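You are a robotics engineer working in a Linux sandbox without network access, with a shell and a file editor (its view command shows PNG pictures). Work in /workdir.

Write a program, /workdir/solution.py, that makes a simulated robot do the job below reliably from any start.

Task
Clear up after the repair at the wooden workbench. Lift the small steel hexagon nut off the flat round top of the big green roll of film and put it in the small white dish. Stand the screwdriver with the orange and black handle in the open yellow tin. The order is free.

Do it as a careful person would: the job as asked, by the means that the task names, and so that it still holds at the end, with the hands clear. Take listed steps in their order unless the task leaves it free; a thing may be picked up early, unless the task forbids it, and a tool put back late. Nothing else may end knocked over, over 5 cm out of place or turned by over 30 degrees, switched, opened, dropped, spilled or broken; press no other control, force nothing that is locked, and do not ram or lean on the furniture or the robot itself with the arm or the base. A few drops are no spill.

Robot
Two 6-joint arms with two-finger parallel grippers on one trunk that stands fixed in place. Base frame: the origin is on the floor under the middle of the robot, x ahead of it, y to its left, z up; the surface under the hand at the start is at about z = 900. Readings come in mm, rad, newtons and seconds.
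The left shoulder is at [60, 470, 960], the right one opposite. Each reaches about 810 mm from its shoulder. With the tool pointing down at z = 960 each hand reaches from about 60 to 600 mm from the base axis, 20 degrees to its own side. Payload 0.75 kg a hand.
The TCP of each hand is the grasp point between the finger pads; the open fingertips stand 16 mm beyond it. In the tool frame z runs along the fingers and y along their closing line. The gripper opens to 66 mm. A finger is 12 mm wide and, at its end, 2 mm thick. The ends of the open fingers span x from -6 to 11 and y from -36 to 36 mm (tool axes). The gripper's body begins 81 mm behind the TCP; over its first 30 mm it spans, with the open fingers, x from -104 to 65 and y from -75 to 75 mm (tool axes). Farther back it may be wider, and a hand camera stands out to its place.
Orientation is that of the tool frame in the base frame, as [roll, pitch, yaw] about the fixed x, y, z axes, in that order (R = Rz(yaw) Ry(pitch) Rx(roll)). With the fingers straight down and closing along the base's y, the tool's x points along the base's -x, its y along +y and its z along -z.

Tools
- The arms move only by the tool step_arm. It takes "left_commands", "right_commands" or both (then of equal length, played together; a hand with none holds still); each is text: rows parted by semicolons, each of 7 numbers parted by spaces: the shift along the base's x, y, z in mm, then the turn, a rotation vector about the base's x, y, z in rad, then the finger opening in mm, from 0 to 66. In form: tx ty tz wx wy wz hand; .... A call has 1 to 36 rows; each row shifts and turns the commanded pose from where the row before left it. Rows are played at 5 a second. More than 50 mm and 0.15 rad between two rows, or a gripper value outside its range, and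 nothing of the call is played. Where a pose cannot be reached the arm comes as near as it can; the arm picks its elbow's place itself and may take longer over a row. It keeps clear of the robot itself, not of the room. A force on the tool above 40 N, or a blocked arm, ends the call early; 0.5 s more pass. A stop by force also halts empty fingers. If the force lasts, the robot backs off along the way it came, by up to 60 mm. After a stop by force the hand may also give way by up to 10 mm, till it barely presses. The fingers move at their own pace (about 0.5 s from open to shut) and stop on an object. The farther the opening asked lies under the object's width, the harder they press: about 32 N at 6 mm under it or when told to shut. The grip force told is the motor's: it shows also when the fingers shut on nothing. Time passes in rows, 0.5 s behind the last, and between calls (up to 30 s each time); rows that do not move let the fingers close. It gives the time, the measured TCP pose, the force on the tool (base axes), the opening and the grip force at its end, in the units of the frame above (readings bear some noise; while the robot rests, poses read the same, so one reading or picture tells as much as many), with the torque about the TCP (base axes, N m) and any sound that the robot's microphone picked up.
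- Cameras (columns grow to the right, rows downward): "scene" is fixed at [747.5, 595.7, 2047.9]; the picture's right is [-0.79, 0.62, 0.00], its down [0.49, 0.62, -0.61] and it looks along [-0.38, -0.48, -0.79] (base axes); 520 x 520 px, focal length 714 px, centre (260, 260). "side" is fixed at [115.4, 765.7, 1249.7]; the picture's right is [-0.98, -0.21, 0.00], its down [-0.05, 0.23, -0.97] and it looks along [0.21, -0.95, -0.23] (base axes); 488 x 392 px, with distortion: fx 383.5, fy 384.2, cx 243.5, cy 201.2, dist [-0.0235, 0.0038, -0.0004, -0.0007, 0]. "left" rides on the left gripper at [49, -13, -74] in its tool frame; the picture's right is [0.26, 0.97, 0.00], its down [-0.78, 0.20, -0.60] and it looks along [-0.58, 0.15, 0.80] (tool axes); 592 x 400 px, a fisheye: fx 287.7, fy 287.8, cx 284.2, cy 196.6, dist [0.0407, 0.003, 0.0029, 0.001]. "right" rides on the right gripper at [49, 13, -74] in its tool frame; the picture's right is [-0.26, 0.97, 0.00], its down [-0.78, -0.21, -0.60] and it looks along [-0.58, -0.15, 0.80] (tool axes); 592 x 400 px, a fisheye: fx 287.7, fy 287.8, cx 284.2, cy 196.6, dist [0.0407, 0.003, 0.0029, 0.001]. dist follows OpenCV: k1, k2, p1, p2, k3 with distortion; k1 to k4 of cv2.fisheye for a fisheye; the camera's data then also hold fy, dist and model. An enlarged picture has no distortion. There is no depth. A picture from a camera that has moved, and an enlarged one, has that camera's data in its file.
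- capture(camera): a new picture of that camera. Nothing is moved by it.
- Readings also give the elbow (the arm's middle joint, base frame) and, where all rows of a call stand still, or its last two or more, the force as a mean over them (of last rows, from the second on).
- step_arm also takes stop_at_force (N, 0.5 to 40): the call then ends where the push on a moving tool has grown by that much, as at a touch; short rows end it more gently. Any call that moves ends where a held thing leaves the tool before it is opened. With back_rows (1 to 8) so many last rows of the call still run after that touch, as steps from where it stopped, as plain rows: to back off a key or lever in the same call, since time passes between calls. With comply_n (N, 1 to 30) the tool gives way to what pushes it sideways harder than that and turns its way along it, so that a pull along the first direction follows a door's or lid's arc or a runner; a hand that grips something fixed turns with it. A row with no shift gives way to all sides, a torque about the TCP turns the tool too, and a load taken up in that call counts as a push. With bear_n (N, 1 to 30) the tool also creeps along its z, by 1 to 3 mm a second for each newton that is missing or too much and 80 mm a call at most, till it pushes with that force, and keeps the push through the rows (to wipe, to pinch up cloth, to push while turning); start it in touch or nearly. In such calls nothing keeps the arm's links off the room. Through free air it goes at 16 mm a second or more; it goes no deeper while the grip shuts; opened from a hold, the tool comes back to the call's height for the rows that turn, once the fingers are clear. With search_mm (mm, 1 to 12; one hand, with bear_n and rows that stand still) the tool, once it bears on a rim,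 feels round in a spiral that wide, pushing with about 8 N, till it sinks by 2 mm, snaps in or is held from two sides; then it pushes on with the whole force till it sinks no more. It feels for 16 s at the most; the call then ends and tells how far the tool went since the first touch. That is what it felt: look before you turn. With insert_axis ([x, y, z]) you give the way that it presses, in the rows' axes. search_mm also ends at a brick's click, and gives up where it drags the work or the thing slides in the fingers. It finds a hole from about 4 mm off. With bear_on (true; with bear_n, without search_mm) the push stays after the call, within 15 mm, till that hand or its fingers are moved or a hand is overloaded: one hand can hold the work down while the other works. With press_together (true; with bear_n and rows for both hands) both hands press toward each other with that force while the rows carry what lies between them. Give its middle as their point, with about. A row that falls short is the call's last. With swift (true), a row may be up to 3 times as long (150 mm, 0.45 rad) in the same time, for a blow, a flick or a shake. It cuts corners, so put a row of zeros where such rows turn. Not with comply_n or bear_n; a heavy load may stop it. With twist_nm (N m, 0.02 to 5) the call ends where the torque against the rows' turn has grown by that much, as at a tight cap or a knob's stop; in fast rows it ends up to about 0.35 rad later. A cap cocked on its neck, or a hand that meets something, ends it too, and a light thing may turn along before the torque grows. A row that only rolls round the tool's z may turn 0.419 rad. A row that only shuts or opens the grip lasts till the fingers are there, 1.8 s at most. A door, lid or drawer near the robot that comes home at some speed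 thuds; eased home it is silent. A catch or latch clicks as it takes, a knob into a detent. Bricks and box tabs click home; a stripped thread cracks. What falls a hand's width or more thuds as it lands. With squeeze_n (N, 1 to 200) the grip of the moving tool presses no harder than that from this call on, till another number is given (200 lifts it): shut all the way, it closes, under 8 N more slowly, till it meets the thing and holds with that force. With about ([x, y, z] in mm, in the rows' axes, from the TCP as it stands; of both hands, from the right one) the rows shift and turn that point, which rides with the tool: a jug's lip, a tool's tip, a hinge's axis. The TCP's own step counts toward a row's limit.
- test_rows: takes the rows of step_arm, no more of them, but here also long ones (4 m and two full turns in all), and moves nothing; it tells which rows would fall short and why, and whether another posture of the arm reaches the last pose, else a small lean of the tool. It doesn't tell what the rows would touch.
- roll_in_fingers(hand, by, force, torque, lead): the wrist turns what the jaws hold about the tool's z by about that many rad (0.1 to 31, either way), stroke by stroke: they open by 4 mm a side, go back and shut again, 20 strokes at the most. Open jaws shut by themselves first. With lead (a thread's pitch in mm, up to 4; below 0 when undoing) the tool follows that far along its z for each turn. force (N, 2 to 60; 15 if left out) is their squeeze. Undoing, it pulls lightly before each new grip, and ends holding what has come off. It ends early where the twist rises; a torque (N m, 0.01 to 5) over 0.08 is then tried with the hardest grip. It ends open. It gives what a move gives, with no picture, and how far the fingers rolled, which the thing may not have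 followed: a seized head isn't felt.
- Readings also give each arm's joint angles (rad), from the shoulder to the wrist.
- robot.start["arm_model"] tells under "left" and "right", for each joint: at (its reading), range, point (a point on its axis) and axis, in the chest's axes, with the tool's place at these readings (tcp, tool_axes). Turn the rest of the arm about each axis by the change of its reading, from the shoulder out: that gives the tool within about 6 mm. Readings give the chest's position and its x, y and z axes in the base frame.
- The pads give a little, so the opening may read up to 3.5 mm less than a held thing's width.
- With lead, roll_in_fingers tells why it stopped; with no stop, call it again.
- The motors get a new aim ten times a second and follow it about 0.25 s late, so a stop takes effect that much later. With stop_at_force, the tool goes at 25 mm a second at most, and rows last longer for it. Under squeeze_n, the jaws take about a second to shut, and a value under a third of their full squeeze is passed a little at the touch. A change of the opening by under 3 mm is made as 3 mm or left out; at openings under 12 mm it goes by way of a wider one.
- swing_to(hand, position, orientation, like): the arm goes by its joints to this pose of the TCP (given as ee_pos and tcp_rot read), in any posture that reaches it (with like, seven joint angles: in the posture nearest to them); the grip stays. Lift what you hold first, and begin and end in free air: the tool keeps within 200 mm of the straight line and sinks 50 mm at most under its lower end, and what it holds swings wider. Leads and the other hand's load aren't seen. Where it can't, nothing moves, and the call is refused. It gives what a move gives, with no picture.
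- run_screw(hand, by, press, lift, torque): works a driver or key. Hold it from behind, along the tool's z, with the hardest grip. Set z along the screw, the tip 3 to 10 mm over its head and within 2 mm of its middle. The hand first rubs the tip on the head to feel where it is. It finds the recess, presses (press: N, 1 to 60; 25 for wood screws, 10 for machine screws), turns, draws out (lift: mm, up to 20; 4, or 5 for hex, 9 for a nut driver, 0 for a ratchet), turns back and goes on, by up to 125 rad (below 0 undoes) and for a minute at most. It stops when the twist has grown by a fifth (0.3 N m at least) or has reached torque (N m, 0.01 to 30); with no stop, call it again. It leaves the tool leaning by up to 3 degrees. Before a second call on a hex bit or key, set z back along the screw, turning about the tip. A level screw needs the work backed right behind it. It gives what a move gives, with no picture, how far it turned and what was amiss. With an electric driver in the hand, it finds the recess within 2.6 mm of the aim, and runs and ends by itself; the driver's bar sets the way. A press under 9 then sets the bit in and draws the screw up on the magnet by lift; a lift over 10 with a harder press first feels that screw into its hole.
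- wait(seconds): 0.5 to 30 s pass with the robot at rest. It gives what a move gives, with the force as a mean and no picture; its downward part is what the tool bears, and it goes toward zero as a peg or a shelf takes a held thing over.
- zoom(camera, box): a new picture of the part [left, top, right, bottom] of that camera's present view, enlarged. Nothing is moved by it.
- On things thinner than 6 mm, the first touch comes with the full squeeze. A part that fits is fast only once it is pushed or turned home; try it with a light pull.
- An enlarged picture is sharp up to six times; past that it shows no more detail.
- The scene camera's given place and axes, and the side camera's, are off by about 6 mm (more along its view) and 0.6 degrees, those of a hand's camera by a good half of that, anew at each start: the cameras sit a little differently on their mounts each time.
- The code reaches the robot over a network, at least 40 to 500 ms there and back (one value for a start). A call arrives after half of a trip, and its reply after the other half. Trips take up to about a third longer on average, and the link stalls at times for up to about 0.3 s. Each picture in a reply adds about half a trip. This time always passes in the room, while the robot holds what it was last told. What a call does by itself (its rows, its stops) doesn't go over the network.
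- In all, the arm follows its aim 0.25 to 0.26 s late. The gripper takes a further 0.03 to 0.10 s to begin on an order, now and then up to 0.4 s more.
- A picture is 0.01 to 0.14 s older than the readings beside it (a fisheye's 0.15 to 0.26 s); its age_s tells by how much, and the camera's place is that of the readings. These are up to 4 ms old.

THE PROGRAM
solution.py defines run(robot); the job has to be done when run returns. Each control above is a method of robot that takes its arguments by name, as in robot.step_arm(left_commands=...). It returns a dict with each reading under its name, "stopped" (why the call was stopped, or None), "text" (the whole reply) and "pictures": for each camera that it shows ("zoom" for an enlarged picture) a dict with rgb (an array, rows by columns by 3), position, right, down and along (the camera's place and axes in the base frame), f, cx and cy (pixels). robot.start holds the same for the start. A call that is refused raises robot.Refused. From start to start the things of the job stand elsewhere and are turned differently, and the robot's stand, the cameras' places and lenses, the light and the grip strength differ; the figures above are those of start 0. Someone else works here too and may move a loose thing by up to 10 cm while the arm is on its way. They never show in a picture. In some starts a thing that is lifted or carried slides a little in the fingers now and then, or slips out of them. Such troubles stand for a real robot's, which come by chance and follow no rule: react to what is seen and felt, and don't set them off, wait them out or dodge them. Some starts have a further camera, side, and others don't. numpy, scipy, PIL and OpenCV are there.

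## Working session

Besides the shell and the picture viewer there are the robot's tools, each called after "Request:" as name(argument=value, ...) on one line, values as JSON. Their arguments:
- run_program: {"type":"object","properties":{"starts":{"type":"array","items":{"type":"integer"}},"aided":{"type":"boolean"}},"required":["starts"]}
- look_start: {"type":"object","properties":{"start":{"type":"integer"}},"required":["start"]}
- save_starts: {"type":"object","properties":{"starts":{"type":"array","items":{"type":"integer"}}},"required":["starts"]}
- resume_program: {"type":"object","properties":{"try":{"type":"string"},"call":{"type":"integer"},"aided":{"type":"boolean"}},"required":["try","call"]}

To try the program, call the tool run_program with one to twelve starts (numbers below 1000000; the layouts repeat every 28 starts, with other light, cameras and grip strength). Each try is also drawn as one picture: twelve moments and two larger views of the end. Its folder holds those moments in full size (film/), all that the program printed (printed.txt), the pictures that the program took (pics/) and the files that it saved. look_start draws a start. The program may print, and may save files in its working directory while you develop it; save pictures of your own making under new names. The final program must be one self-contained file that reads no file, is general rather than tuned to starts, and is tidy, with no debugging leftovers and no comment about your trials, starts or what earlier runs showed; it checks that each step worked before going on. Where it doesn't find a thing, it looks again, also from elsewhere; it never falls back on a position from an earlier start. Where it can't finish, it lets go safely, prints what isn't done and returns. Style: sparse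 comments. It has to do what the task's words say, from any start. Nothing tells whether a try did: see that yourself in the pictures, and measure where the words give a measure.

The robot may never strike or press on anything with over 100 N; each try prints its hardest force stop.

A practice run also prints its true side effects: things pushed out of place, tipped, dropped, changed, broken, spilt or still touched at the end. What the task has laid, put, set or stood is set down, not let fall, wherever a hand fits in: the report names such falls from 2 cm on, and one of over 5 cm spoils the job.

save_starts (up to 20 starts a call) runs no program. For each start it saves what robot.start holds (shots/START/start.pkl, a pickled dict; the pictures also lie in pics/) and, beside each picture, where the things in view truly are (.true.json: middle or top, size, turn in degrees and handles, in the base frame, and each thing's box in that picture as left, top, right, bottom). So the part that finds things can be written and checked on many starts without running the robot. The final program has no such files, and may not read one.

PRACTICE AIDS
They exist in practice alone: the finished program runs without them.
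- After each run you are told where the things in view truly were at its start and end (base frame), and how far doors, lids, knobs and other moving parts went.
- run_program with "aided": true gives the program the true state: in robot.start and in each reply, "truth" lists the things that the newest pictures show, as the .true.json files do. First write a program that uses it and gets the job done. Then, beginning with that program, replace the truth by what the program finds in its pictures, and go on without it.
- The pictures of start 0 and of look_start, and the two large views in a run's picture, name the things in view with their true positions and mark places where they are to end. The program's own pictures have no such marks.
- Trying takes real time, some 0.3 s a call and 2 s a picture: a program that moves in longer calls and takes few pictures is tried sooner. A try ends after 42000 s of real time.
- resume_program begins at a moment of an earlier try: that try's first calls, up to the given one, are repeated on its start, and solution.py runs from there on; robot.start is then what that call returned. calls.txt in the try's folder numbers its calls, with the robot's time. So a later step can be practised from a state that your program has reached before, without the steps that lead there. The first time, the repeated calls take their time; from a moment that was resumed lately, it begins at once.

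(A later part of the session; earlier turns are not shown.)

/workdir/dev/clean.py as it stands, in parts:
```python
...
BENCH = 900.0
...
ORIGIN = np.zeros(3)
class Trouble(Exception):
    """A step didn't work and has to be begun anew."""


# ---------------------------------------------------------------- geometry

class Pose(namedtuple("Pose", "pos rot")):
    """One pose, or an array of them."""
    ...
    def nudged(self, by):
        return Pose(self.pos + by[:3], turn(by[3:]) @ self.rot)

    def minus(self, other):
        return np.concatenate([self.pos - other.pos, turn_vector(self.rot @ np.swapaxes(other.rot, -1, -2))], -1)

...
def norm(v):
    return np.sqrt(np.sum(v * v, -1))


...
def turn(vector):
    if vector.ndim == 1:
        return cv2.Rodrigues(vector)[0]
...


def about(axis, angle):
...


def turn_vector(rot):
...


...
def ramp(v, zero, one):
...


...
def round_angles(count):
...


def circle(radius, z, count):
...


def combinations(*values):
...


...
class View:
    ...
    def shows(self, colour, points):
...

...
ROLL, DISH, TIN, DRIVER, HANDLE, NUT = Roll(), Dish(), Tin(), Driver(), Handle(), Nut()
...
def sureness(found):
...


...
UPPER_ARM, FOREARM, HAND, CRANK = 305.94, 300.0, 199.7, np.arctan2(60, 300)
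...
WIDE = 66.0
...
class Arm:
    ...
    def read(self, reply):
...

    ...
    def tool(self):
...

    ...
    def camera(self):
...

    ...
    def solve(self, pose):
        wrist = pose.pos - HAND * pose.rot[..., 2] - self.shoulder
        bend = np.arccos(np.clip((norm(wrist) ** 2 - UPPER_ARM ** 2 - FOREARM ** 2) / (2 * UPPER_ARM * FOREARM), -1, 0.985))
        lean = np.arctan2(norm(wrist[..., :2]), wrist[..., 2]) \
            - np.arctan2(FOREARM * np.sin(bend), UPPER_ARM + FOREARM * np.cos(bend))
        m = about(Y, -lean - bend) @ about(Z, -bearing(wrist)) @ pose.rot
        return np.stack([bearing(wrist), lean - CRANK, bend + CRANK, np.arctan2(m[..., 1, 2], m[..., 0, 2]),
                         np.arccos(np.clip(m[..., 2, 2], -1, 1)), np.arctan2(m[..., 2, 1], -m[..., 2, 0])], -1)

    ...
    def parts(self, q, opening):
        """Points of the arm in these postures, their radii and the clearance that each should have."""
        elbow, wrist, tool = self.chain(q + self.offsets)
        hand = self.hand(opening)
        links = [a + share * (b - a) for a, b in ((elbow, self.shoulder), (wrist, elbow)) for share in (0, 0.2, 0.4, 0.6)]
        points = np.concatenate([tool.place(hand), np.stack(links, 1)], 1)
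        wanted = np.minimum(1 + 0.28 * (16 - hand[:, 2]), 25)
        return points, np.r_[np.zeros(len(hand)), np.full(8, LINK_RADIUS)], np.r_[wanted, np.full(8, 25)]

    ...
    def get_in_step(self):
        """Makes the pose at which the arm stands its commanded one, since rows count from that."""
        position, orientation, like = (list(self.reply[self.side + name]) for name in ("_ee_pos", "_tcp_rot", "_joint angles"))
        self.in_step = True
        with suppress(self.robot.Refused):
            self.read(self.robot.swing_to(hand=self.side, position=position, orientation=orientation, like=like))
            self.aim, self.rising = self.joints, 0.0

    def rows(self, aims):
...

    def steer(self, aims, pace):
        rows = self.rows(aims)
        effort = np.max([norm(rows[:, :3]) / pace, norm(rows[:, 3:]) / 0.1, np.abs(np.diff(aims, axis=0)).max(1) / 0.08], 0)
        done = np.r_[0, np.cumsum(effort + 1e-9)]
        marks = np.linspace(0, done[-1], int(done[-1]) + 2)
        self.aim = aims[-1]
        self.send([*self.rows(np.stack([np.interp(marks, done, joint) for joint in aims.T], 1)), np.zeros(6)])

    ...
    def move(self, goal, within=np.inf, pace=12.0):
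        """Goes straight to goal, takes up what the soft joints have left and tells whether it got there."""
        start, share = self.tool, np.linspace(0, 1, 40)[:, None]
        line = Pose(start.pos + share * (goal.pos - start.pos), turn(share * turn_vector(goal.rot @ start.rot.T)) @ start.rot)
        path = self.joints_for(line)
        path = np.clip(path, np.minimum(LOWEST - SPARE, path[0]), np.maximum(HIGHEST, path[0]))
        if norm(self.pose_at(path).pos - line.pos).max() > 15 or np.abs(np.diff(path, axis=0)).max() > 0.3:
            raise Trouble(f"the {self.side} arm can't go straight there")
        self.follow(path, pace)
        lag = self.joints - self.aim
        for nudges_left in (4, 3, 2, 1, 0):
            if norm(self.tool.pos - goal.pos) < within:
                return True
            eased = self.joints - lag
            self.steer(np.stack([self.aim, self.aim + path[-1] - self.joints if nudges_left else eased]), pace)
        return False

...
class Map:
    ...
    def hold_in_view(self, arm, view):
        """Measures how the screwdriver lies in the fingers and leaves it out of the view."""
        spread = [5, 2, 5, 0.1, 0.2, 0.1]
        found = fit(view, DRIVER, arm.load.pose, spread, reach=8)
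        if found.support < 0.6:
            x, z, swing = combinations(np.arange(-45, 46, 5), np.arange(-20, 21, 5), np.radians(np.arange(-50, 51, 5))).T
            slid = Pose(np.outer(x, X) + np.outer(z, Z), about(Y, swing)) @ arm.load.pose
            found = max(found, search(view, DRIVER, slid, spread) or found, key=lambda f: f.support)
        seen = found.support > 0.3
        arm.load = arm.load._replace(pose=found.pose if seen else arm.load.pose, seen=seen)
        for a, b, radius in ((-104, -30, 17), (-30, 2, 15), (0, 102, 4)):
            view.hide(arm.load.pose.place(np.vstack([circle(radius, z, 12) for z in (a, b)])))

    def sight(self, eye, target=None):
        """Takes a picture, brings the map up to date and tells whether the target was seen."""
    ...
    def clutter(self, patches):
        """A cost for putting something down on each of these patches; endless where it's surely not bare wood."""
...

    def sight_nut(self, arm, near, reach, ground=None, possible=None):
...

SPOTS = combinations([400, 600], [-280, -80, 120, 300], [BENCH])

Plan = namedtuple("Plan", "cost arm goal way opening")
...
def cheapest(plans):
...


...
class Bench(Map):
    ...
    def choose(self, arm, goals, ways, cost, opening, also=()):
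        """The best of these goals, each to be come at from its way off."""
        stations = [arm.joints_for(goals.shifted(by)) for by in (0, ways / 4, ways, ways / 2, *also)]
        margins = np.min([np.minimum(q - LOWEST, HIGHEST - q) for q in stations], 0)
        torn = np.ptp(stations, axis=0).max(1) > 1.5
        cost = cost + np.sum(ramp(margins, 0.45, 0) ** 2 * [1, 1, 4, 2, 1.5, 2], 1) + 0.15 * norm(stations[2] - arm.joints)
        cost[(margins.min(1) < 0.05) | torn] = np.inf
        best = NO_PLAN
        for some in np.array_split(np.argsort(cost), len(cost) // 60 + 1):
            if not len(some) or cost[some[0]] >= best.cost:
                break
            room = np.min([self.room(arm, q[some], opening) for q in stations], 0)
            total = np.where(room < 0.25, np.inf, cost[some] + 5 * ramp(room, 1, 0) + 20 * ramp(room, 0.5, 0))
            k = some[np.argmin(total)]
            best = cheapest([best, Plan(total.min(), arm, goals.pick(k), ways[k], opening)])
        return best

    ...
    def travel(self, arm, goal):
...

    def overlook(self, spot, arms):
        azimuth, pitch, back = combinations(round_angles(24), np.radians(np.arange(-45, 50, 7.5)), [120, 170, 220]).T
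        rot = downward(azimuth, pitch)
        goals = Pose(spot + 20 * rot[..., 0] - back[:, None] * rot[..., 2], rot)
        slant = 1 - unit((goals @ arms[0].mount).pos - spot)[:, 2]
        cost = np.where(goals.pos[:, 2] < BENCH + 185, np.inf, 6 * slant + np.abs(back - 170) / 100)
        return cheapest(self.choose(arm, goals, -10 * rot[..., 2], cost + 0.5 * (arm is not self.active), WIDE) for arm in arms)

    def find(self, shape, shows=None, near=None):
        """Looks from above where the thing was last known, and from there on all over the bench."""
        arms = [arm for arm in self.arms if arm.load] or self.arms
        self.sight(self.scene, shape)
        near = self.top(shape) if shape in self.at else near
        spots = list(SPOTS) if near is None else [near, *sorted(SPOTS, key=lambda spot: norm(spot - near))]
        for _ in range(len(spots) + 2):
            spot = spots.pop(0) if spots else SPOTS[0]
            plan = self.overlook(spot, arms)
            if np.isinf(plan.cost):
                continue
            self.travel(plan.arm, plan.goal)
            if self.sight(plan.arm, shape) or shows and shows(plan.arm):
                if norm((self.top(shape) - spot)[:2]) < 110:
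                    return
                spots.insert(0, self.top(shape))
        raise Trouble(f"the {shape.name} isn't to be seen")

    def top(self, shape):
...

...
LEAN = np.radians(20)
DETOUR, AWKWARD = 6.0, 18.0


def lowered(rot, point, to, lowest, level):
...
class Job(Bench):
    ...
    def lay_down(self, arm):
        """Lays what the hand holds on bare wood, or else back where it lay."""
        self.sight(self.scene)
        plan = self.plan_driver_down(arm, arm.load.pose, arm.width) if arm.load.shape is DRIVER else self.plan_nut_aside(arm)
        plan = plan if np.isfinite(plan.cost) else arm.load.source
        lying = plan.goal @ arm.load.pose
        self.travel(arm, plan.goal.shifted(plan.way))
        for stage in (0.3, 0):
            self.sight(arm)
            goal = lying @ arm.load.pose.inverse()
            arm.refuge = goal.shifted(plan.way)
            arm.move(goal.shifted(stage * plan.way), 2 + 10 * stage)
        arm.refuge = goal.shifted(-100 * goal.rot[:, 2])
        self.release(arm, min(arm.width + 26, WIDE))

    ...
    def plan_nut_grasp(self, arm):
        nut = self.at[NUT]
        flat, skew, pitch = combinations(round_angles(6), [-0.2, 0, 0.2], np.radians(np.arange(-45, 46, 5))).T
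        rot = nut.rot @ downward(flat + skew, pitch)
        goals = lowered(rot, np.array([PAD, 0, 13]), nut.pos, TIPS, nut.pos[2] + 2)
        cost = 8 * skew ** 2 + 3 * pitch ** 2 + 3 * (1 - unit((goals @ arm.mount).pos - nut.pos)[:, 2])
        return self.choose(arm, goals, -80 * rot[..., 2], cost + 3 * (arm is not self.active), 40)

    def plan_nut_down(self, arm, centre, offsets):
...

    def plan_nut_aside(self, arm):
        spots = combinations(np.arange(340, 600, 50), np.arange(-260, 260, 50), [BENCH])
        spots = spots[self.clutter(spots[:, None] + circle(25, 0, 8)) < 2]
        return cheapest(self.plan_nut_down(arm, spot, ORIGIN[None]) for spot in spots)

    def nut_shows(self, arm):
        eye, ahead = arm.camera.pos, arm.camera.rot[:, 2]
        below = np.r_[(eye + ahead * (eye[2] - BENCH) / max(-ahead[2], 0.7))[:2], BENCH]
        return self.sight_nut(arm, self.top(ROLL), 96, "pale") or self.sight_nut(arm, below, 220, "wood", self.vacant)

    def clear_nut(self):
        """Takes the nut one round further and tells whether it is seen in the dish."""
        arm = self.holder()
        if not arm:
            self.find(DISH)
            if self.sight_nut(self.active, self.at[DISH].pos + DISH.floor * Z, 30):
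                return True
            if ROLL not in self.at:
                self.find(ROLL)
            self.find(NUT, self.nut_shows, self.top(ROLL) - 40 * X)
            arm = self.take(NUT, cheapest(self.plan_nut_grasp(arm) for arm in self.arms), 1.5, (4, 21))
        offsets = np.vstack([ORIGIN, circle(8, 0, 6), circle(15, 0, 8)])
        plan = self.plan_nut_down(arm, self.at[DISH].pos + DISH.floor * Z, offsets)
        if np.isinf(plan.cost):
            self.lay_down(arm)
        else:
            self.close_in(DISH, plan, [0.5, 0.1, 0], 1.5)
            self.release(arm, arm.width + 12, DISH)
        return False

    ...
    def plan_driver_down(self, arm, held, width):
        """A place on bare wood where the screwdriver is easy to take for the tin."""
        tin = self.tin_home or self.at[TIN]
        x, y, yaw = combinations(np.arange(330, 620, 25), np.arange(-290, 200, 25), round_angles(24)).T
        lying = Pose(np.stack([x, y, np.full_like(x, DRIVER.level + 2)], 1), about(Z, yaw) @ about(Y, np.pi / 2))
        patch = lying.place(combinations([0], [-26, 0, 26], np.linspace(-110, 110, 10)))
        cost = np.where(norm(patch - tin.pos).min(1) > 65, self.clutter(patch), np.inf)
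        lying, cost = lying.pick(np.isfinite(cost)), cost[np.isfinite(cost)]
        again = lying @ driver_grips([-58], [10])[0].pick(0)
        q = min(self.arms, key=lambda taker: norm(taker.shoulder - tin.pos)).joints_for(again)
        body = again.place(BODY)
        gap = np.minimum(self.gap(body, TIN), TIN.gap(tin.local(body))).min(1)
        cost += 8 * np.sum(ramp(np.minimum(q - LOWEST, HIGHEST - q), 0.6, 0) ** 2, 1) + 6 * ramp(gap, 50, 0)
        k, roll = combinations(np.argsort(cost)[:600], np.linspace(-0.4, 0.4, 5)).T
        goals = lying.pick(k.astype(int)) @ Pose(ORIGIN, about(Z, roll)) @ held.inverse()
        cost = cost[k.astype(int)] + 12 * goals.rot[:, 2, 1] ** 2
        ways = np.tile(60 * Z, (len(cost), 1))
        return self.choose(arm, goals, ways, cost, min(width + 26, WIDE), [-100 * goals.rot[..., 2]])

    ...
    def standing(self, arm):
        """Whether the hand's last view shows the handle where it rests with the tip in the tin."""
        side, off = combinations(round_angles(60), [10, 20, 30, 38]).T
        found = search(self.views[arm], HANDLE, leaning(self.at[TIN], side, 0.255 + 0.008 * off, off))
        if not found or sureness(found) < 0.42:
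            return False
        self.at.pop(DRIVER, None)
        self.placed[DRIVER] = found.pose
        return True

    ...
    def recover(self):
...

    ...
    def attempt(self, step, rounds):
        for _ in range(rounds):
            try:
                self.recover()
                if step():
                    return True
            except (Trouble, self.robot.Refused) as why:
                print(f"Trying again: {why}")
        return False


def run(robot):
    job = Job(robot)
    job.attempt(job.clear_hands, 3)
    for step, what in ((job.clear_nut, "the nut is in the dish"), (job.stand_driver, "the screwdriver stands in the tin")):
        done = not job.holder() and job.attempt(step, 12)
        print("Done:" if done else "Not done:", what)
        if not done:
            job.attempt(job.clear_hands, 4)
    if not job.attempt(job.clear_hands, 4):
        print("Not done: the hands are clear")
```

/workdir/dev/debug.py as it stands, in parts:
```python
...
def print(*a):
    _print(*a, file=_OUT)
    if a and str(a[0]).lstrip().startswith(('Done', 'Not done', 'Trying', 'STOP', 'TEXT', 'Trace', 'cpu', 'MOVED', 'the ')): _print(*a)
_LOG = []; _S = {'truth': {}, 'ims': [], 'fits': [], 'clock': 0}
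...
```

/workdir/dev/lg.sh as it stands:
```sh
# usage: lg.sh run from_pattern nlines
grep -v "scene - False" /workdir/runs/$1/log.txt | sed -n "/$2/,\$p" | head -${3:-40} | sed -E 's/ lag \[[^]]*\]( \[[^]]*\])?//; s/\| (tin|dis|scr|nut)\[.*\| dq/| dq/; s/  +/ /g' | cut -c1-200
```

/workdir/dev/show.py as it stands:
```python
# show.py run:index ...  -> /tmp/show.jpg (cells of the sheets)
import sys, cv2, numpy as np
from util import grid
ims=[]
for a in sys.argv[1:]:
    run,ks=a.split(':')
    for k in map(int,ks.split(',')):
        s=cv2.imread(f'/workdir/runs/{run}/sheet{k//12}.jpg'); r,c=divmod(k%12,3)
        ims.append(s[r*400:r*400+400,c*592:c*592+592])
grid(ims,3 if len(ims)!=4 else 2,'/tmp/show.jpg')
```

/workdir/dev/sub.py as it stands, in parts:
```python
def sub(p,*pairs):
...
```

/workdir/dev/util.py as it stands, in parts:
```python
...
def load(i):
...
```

```bash
cd /workdir && for s in 025_start103 023_start64; do echo == $s; sh dev/lg.sh $s "take nut" 34 | cut -c1-170; done; python3 - <<'EOF'
import glob,re
v=[]
for f in glob.glob('/workdir/runs/02[3-6]*/log.txt'):
    v+= [(float(m),f.split('/')[-2]) for m in re.findall(r'match_nut reach 96: ([\d.]+)',open(f).read())]
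print([x for x in sorted(v) if .2<x[0]<.62])
EOF
```

```text
== 025_start103
take nut left cost 0.5 z [ 0. -34. -94.] x [ 1. -94. 34.] rel [ 3.8 6.6 17.5]
[18.7] grip 40 -> 40.1
[20.4] swing left to [ -33. 22. 51. -14. 94. -124.] left [ 1.5 -0.8 4.6] w 40.1
[20.4] #5 left nut False | film 0.91/0.63 dish 1.00/1.00 | fil[511. 126.] tin[ 426. -152.] scr[553. -91.] dis[310. 122.] nut[444. 126.] | dq [ 1. 0.2 -0.6 -2.8 2.6 -2.4] 
 match_nut reach 15: 0.69 [ 444.4 126.5 1030. ]
 nut fit 1.00/1.00 at [ 444.6 126.5 1030. ] err tcp [ 445.3 160.7 1126.5]
[23.2] move by [ -0.9 -18.4 -56.4] x1 left [-0.8 1.4 -2.7] w 40.1
[23.2] #7 left nut False | film 0.71/0.38 dish 0.84/0.78 | fil[511. 126.] tin[ 426. -152.] scr[553. -91.] dis[310. 121.] nut[445. 127.] | dq [ 1.1 0.4 -0.8 -2.9 2.6 -2.4]
 match_nut reach 15: 0.18 [ 453.3 133.6 1030. ]
Trying again: the nut isn't where it was
[26.0] move by [-0. 17.6 55.1] x1 left [-1.7 -1.9 -2.9] w 40.1
[27.3] grip 66 -> 65.9
[27.3] #8 scene dish True | film 0.96/0.33 tin 0.98/1.00 scre 0.80/1.00 dish 0.98/1.00 | fil[511. 126.] tin[ 426. -152.] scr[553. -91.] dis[310. 122.] nut[445. 127.]
[29.9] swing left to [ -46. 9. 73. -12. 92. -104.] left [1.7 0.9 3.2] w 65.9
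[29.9] #9 left dish True | fing 0.89/1.00 film 0.91/0.23 scre 1.00/0.21 dish 1.00/1.00 | fil[510. 127.] tin[ 424. -151.] scr[552. -90.] dis[308. 122.] nut[444. 127.] | dq
 match_nut reach 30: 0.22 [287.9 99.8 904. ]
[29.9] #10 scene nut False | film 0.94/0.54 tin 0.98/1.00 dish 0.97/0.69 scre 0.86/1.00 | fil[510. 127.] tin[ 425. -152.] scr[552. -90.] dis[308. 122.] nut[444. 127.]
[33.7] swing left to [ -29. 10. 56. -19. 90. -136.] left [-1.7 -1.2 -1.9] w 65.9
[33.7] #11 left nut False | fing 0.64/1.00 film 0.99/0.77 dish 1.00/0.83 | fil[510. 127.] tin[ 425. -151.] scr[552. -90.] dis[308. 122.] nut[444. 127.] | dq [ 1.1 0. -0.5
 match_nut reach 96: 0.17 [ 417.5 142. 1030. ]
 match_nut reach 220: 0.25 [225.7 96. 900. ]
[37.2] swing left to [ -39. 16. 60. -9. 93. -127.] left [2.6 0.4 4.3] w 65.9
[37.2] #12 left nut False | fing 0.78/1.00 film 0.94/0.57 dish 1.00/1.00 | fil[510. 127.] tin[ 425. -152.] scr[552. -90.] dis[308. 122.] nut[444. 127.] | dq [ 1. 0.2 -0.6
 match_nut reach 96: 0.15 [ 594.4 130.1 1030. ]
 match_nut reach 220: 0.22 [243.7 166. 900. ]
[41.1] swing left to [ -23. 27. 50. -15. 77. -141.] left [-2.7 -1.3 -7. ] w 65.9
[41.1] #13 left nut False | fing 0.81/1.00 film 0.92/0.73 tin 0.89/0.61 | fil[509. 127.] tin[ 425. -152.] scr[552. -90.] dis[307. 122.] nut[443. 127.] | dq [ 1. -0. -0.5 
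 match_nut reach 96: 0.49 [ 509.2 193. 1030. ]
 nut fit 1.00/1.00 at [ 507.5 193.3 1030. ] err tcp [ 550.2 198.4 1095.2]
[43.7] swing left to [ -21. 11. 55. -16. 88. -142.] left [ 1.7 -1.8 6.5] w 65.9
[43.7] #14 left nut False | fing 0.75/1.00 film 0.86/0.86 tin 0.96/0.55 dish 1.00/0.39 | fil[509. 127.] tin[ 425. -152.] scr[552. -90.] dis[307. 121.] nut[508. 193.] | dq
 match_nut reach 96: 0.66 [ 498. 194.3 1030. ]
 MOVED nut [ 507.5 193.4 1030. ] -> [ 498. 194.3 1030. ]
 nut fit 1.00/1.00 at [ 498.1 194.5 1030. ] err tcp [ 475. 250.4 1201.4]
== 023_start64
take nut left cost 1.8 z [ 37. -44. -82.] x [ 53. -63. 57.] rel [-3.3 9.7 15.9]
[20.1] grip 40 -> 40.0
[21.9] swing left to [ -27. 27. 49. -13. 73. -154.] left [1. 1.7 1.2] w 40.0
[21.9] #5 left nut False | film 0.92/0.51 tin 0.94/0.68 dish 0.95/1.00 | dq [ 0.3 0.1 -0.4 -0.7 -1.2 -2. ] tcp [ 565.7 171.9 1113.5]
 match_nut reach 15: 0.70 [ 599.4 127.6 1030. ]
 nut fit 1.00/1.00 at [ 599.9 127.4 1030. ] err [ 5.9 -2.6 0. ] tcp [ 565.5 172.3 1113.6]
[24.4] move by [ 18.3 -27. -48. ] x1 left [ 2.2 -0.8 3.5] w 40.0
[24.4] #7 left nut False | film 0.96/0.47 tin 0.82/0.74 dish 0.98/1.00 scre 0.13/0.57 | dq [ 0.3 0.1 -0.5 -0.8 -1.1 -1.9] tcp [ 586.2 144.4 1069.1]
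 match_nut reach 15: 0.14 [ 611.8 131.8 1030. ]
Trying again: the nut isn't where it was
[26.9] move by [-23. 25.5 42.3] x1 left [ 1.2 -3.8 -5.4] w 40.0
[28.2] grip 66 -> 66.0
[28.2] #8 scene dish False | film 0.86/0.84 tin 0.85/1.00 scre 0.94/1.00 dish 0.37/1.00 | tin[ 6. -4.7] scr[ 6.5 -3.3] dis[ 7. -2.] nut[-26.3 -76.8]
[30.3] swing left to [ -28. 15. 67. -11. 81. -145.] left [0.2 1.2 3.2] w 66.0
[30.3] #9 left dish True | fing 0.65/1.00 film 1.00/0.19 dish 1.00/1.00 | dq [ 0.3 0.1 -0.2 -0.7 -1.2 -2. ] tcp [ 482.8 206.5 1096.5]
 match_nut reach 30: 0.23 [481.1 163.8 904. ]
[30.3] #10 scene nut False | film 0.89/1.00 tin 0.85/1.00 dish 0.88/0.47 scre 0.95/1.00 | tin[ 5.7 -4.4] scr[ 6.1 -3.1] dis[ 6.1 -2.4] nut[-26.8 -76.9]
[32.7] swing left to [ -17. 17. 56. -30. 74. -135.] left [-2.4 0.7 -2.2] w 66.0
[32.7] #11 left nut False | fing 0.79/1.00 film 0.97/0.74 tin 0.95/0.61 dish 0.98/1.00 scre 0.42/0.61 | dq [ 0.2 0.2 -0.5 -0.7 -1. -2. ] tcp [ 543.8 219.6 1170.4]
 match_nut reach 96: 0.17 [ 605.3 201.4 1030. ]
 match_nut reach 220: 0.26 [612.7 233.5 900. ]
[35.9] swing left to [ -23. 27. 50. -17. 81. -141.] left [2.3 0.7 0.6] w 66.0
[35.9] #12 left nut False | fing 0.76/1.00 film 0.92/0.41 dish 0.96/0.98 | dq [ 0.2 0. -0.4 -0.7 -1.1 -2. ] tcp [ 555.6 200.5 1102.2]
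 match_nut reach 96: 0.87 [ 631.4 201.4 1030. ]
 nut fit 1.00/1.00 at [ 631.6 201. 1030. ] err [ 5.6 -3. 0. ] tcp [ 555.8 200.6 1102.1]
take nut left cost 1.9 z [ 33. -55. -77.] x [ 40. -65. 64.] rel [ 3.5 10.4 15.2]
[37.8] grip 40 -> 40.0
[39.2] swing left to [ -13. 27. 52. -28. 75. -131.] left [-1.1 -2.8 0.4] w 40.0
[39.2] #14 left nut False | film 0.93/0.57 tin 0.91/0.36 | dq [ 0.2 -0. -0.4 -0.7 -1.1 -2.1] tcp [ 597.9 251.5 1107.3]
 match_nut reach 15: 0.65 [ 631.9 200.7 1030. ]
 nut fit 1.00/1.00 at [ 631.6 201. 1030. ] err [ 5.6 -3. 0. ] tcp [ 597.9 251.6 1107.2]
[41.8] move by [ 19.8 -28.1 -43.7] x1 left [0.5 3.8 1.6] w 40.0
[41.8] #16 left nut False | film 0.93/0.48 tin 0.90/0.32 | dq [ 0.2 -0. -0.3 -0.7 -1.1 -2.1] tcp [ 618. 227.4 1065.3]
 match_nut reach 15: 0.69 [ 630.3 201.1 1030. ]
[(0.21, '026_start4'), (0.23, '026_start20'), (0.32, '026_start1'), (0.49, '025_start103'), (0.61, '023_start64')]
```

```bash
cd /workdir/dev && python3 show.py 025_start103:11,12,13 023_start64:11,12,14
```

```text
(no output)
```

View /tmp/show.jpg

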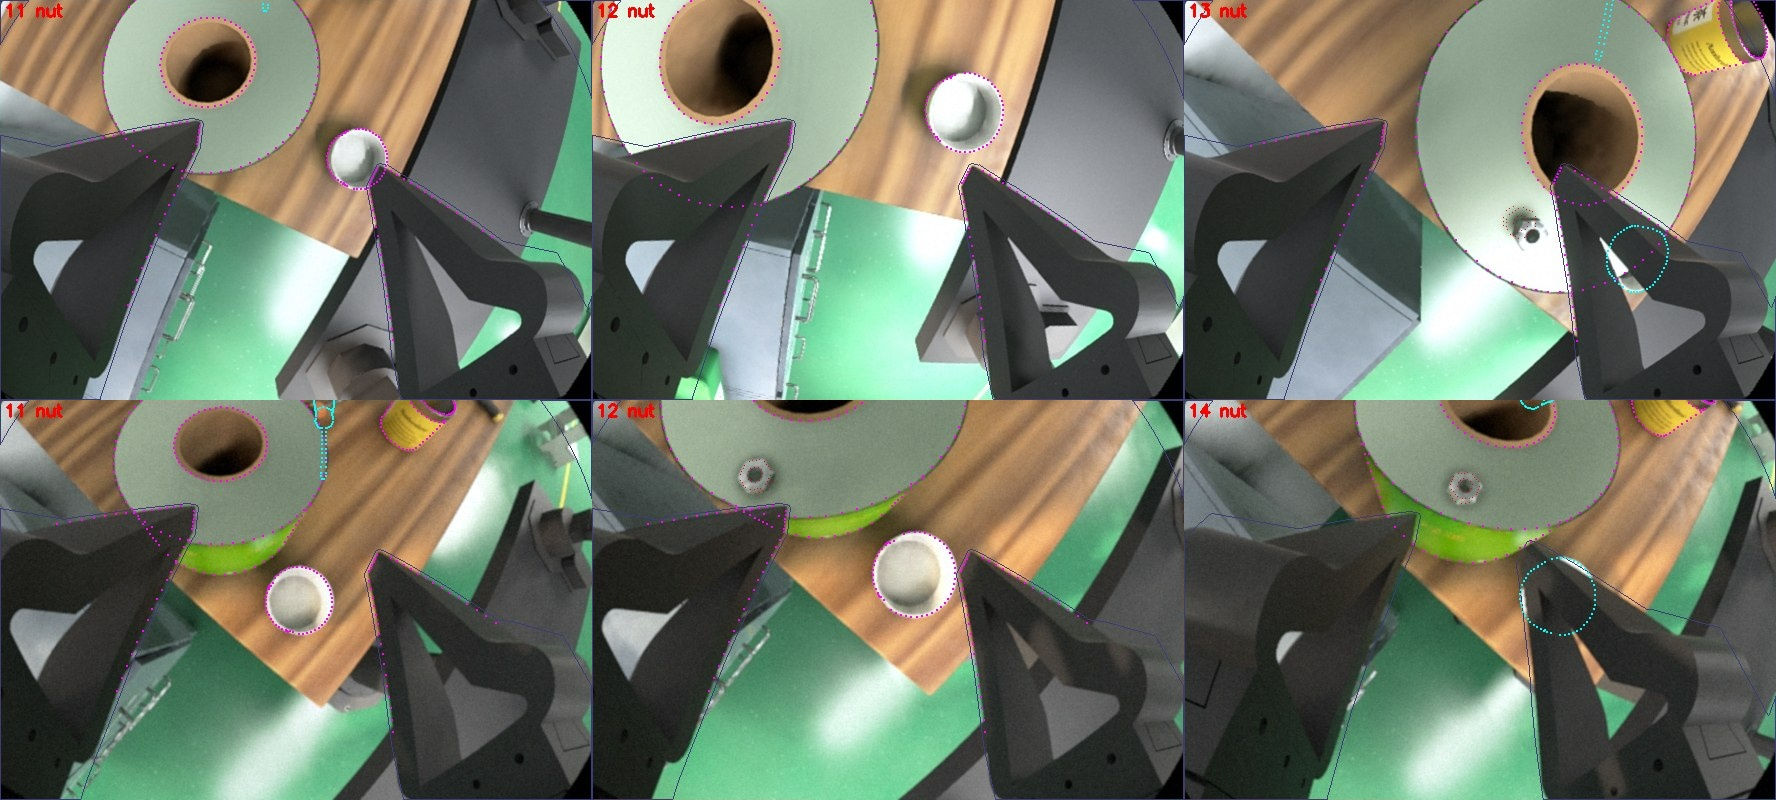

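```bash
cd /workdir && cp -r src old/src_ctx6b && cd dev && python3 - <<'EOF'
from sub import sub
sub('a_base.py',
('''    """A step didn't work and has to be begun anew."""
''','''    """A step didn't work and has to be begun anew."""


class Lost(Trouble):
    """A thing wasn't found anywhere on the bench."""
'''))
sub('c_arm.py',
('''        bend = np.arccos(np.clip((norm(wrist) ** 2 - UPPER_ARM ** 2 - FOREARM ** 2) / (2 * UPPER_ARM * FOREARM), -1, 0.985))
''','''        stretch = (norm(wrist) ** 2 - UPPER_ARM ** 2 - FOREARM ** 2) / (2 * UPPER_ARM * FOREARM)
        bend = np.arccos(np.clip(stretch, -1, 0.985))
'''),
('''        links = [a + share * (b - a) for a, b in ((elbow, self.shoulder), (wrist, elbow)) for share in (0, 0.2, 0.4, 0.6)]
''','''        links = [a + share * (b - a) for a, b in ((elbow, self.shoulder), (wrist, elbow))
                 for share in (0, 0.2, 0.4, 0.6)]
'''),
('''        position, orientation, like = (list(self.reply[self.side + name]) for name in ("_ee_pos", "_tcp_rot", "_joint angles"))
''','''        names = "_ee_pos", "_tcp_rot", "_joint angles"
        position, orientation, like = (list(self.reply[self.side + name]) for name in names)
'''),
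('''        rows = self.rows(aims)
        effort = np.max([norm(rows[:, :3]) / pace, norm(rows[:, 3:]) / 0.1, np.abs(np.diff(aims, axis=0)).max(1) / 0.08], 0)
''','''        rows, steps = self.rows(aims), np.abs(np.diff(aims, axis=0))
        effort = np.max([norm(rows[:, :3]) / pace, norm(rows[:, 3:]) / 0.1, steps.max(1) / 0.08], 0)
'''),
('''        start, share = self.tool, np.linspace(0, 1, 40)[:, None]
        line = Pose(start.pos + share * (goal.pos - start.pos), turn(share * turn_vector(goal.rot @ start.rot.T)) @ start.rot)
''','''        line = self.tool.nudged(np.outer(np.linspace(0, 1, 40), goal.minus(self.tool)))
'''))
sub('a_base.py',
("        return Pose(self.pos + by[:3], turn(by[3:]) @ self.rot)","        return Pose(self.pos + by[..., :3], turn(by[..., 3:]) @ self.rot)"))
sub('d_map.py',
('''            x, z, swing = combinations(np.arange(-45, 46, 5), np.arange(-20, 21, 5), np.radians(np.arange(-50, 51, 5))).T
''','''            x, z, swing = combinations(range(-45, 46, 5), range(-20, 21, 5), np.radians(range(-50, 51, 5))).T
'''))
sub('e_bench.py',
('''SPOTS = combinations([400, 600], [-280, -80, 120, 300], [BENCH])
''','''LOOKOUTS = combinations([400, 600], [-280, -80, 120, 300], [BENCH])
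'''),
('''        cost = cost + np.sum(ramp(margins, 0.45, 0) ** 2 * [1, 1, 4, 2, 1.5, 2], 1) + 0.15 * norm(stations[2] - arm.joints)
''','''        cost = cost + ramp(margins, 0.45, 0) ** 2 @ [1, 1, 4, 2, 1.5, 2] + 0.15 * norm(stations[2] - arm.joints)
'''),
('''    def overlook(self, spot, arms):
        azimuth''','''    def plan_look(self, arm, spot):
        azimuth'''),
("(goals @ arms[0].mount)","(goals @ arm.mount)"),
('''        return cheapest(self.choose(arm, goals, -10 * rot[..., 2], cost + 0.5 * (arm is not self.active), WIDE) for arm in arms)

    def find(self, shape, shows=None, near=None):
        """Looks from above where the thing was last known, and from there on all over the bench."""
        arms = [arm for arm in self.arms if arm.load] or self.arms
        self.sight(self.scene, shape)
        near = self.top(shape) if shape in self.at else near
        spots = list(SPOTS) if near is None else [near, *sorted(SPOTS, key=lambda spot: norm(spot - near))]
        for _ in range(len(spots) + 2):
            spot = spots.pop(0) if spots else SPOTS[0]
            plan = self.overlook(spot, arms)
            if np.isinf(plan.cost):
                continue
            self.travel(plan.arm, plan.goal)
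            if self.sight(plan.arm, shape) or shows and shows(plan.arm):
                if norm((self.top(shape) - spot)[:2]) < 110:
                    return
                spots.insert(0, self.top(shape))
        raise Trouble(f"the {shape.name} isn't to be seen")
''','''        return self.choose(arm, goals, -10 * rot[..., 2], cost + 0.5 * (arm is not self.active), WIDE)

    def look_at(self, spot, shape):
        plan = cheapest(self.plan_look(arm, spot) for arm in self.arms)
        if np.isinf(plan.cost):
            return False
        self.travel(plan.arm, plan.goal)
        return self.sight(plan.arm, shape) or shape is NUT and self.nut_shows(plan.arm)

    def nut_shows(self, arm):
        eye, ahead = arm.camera.pos, arm.camera.rot[:, 2]
        below = np.r_[(eye + ahead * (eye[2] - BENCH) / max(-ahead[2], 0.7))[:2], BENCH]
        return self.sight_nut(arm, self.top(ROLL), 96, "pale") or self.sight_nut(arm, below, 220, "wood", self.vacant)

    def find(self, shape, likely=()):
        """Looks from above where the thing was last known, then at likely spots, then all over the bench."""
        self.sight(self.scene, shape)
        first = [self.top(shape), *likely] if shape in self.at else list(likely)
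        for spot in first + sorted(LOOKOUTS, key=lambda spot: norm(spot - first[0]) if first else 0):
            if self.look_at(spot, shape):
                if norm((self.top(shape) - spot)[:2]) < 110 or self.look_at(self.top(shape), shape):
                    return
        raise Lost(f"the {shape.name} isn't to be seen")
'''))
sub('f_job.py',
('''DETOUR, AWKWARD = 6.0, 18.0
''','''DETOUR, AWKWARD = 6.0, 18.0
WORK_AREA = combinations(range(330, 620, 25), range(-290, 200, 25), [BENCH])
'''),
('''        plan = self.plan_driver_down(arm, arm.load.pose, arm.width) if arm.load.shape is DRIVER else self.plan_nut_aside(arm)
        plan = plan if np.isfinite(plan.cost) else arm.load.source
        lying = plan.goal @ arm.load.pose
''','''        load = arm.load
        plan = self.plan_nut_aside(arm) if load.shape is NUT else self.plan_driver_down(arm, load.pose, arm.width)
        plan = plan if np.isfinite(plan.cost) else load.source
        lying = plan.goal @ load.pose
'''),
('''        spots = combinations(np.arange(340, 600, 50), np.arange(-260, 260, 50), [BENCH])
        spots = spots[self.clutter(spots[:, None] + circle(25, 0, 8)) < 2]
        return cheapest(self.plan_nut_down(arm, spot, ORIGIN[None]) for spot in spots)

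    def nut_shows(self, arm):
        eye, ahead = arm.camera.pos, arm.camera.rot[:, 2]
        below = np.r_[(eye + ahead * (eye[2] - BENCH) / max(-ahead[2], 0.7))[:2], BENCH]
        return self.sight_nut(arm, self.top(ROLL), 96, "pale") or self.sight_nut(arm, below, 220, "wood", self.vacant)
''','''        spots = WORK_AREA[self.clutter(WORK_AREA[:, None] + circle(25, 0, 8)) < 2]
        return cheapest(self.plan_nut_down(arm, spot, ORIGIN[None]) for spot in spots[::3])
'''),
("            self.find(NUT, self.nut_shows, self.top(ROLL) - 40 * X)","            self.find(NUT, self.top(ROLL) - circle(45, 0, 4))"),
('''        x, y, yaw = combinations(np.arange(330, 620, 25), np.arange(-290, 200, 25), round_angles(24)).T
        lying = Pose(np.stack([x, y, np.full_like(x, DRIVER.level + 2)], 1), about(Z, yaw) @ about(Y, np.pi / 2))
''','''        spots, rests = WORK_AREA + (DRIVER.level + 2 - BENCH) * Z, DRIVER.rests[::2]
        lying = Pose(np.repeat(spots, len(rests), 0), np.tile(rests, (len(spots), 1, 1)))
'''),
("sureness(found) < 0.42","sureness(found) < 0.38"),
('''        for _ in range(rounds):
            try:
                self.recover()
                if step():
                    return True
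            except (Trouble, self.robot.Refused) as why:
                print(f"Trying again: {why}")
        return False
''','''        while rounds > 0:
            rounds -= 1
            try:
                self.recover()
                if step():
                    return True
            except (Trouble, self.robot.Refused) as why:
                print(f"Setback: {why}")
                rounds -= 3 * isinstance(why, Lost)
        return False
'''),
('''    for step, what in ((job.clear_nut, "the nut is in the dish"), (job.stand_driver, "the screwdriver stands in the tin")):
''','''    steps = {"the nut is in the dish": job.clear_nut, "the screwdriver stands in the tin": job.stand_driver}
    for what, step in steps.items():
'''))
s=open('debug.py').read().replace("'Trying', ","'Setback', ")
open('debug.py','w').write(s)
EOF
cd .. && cat > build.sh <<'EOF'
cd /workdir
python3 - <<'PY'
import glob
text = "\n\n\n".join(open(f).read().strip("\n") for f in sorted(glob.glob("src/[a-z]_*.py"))) + "\n"
open("solution.py", "w").write(text); open("dev/clean.py", "w").write(text)
PY
[ "$1" = dev ] && cat dev/debug.py >> solution.py
python3 -m py_compile solution.py; rm -rf __pycache__
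EOF
sh build.sh dev; awk 'length>120{print FILENAME": "FNR": "length}' dev/clean.py; python3 - <<'EOF'
import ast,re,collections
src=open('/workdir/dev/clean.py').read(); t=ast.parse(src)
words=collections.Counter(re.findall(r'[A-Za-z_]\w*',src))
defs=set()
for n in ast.walk(t):
    if isinstance(n,(ast.FunctionDef,ast.ClassDef)): defs.add(n.name)
    if isinstance(n,ast.Name) and isinstance(n.ctx,ast.Store): defs.add(n.id)
    if isinstance(n,ast.Attribute) and isinstance(n.ctx,ast.Store): defs.add(n.attr)
    if isinstance(n,ast.arg): defs.add(n.arg)
print('once:',[d for d in defs if words[d]<2])
for f in ast.walk(t):
    if isinstance(f,ast.FunctionDef):
        st={n.id for n in ast.walk(f) if isinstance(n,ast.Name) and isinstance(n.ctx,ast.Store)}|{a.arg for a in f.args.args}
        ld={n.id for n in ast.walk(f) if isinstance(n,ast.Name) and isinstance(n.ctx,ast.Load)}
        u=st-ld-{'_','self'}
        if u: print(f.name,u)
EOF
```

```text
once: ['__matmul__']
outline {'eye'}
```

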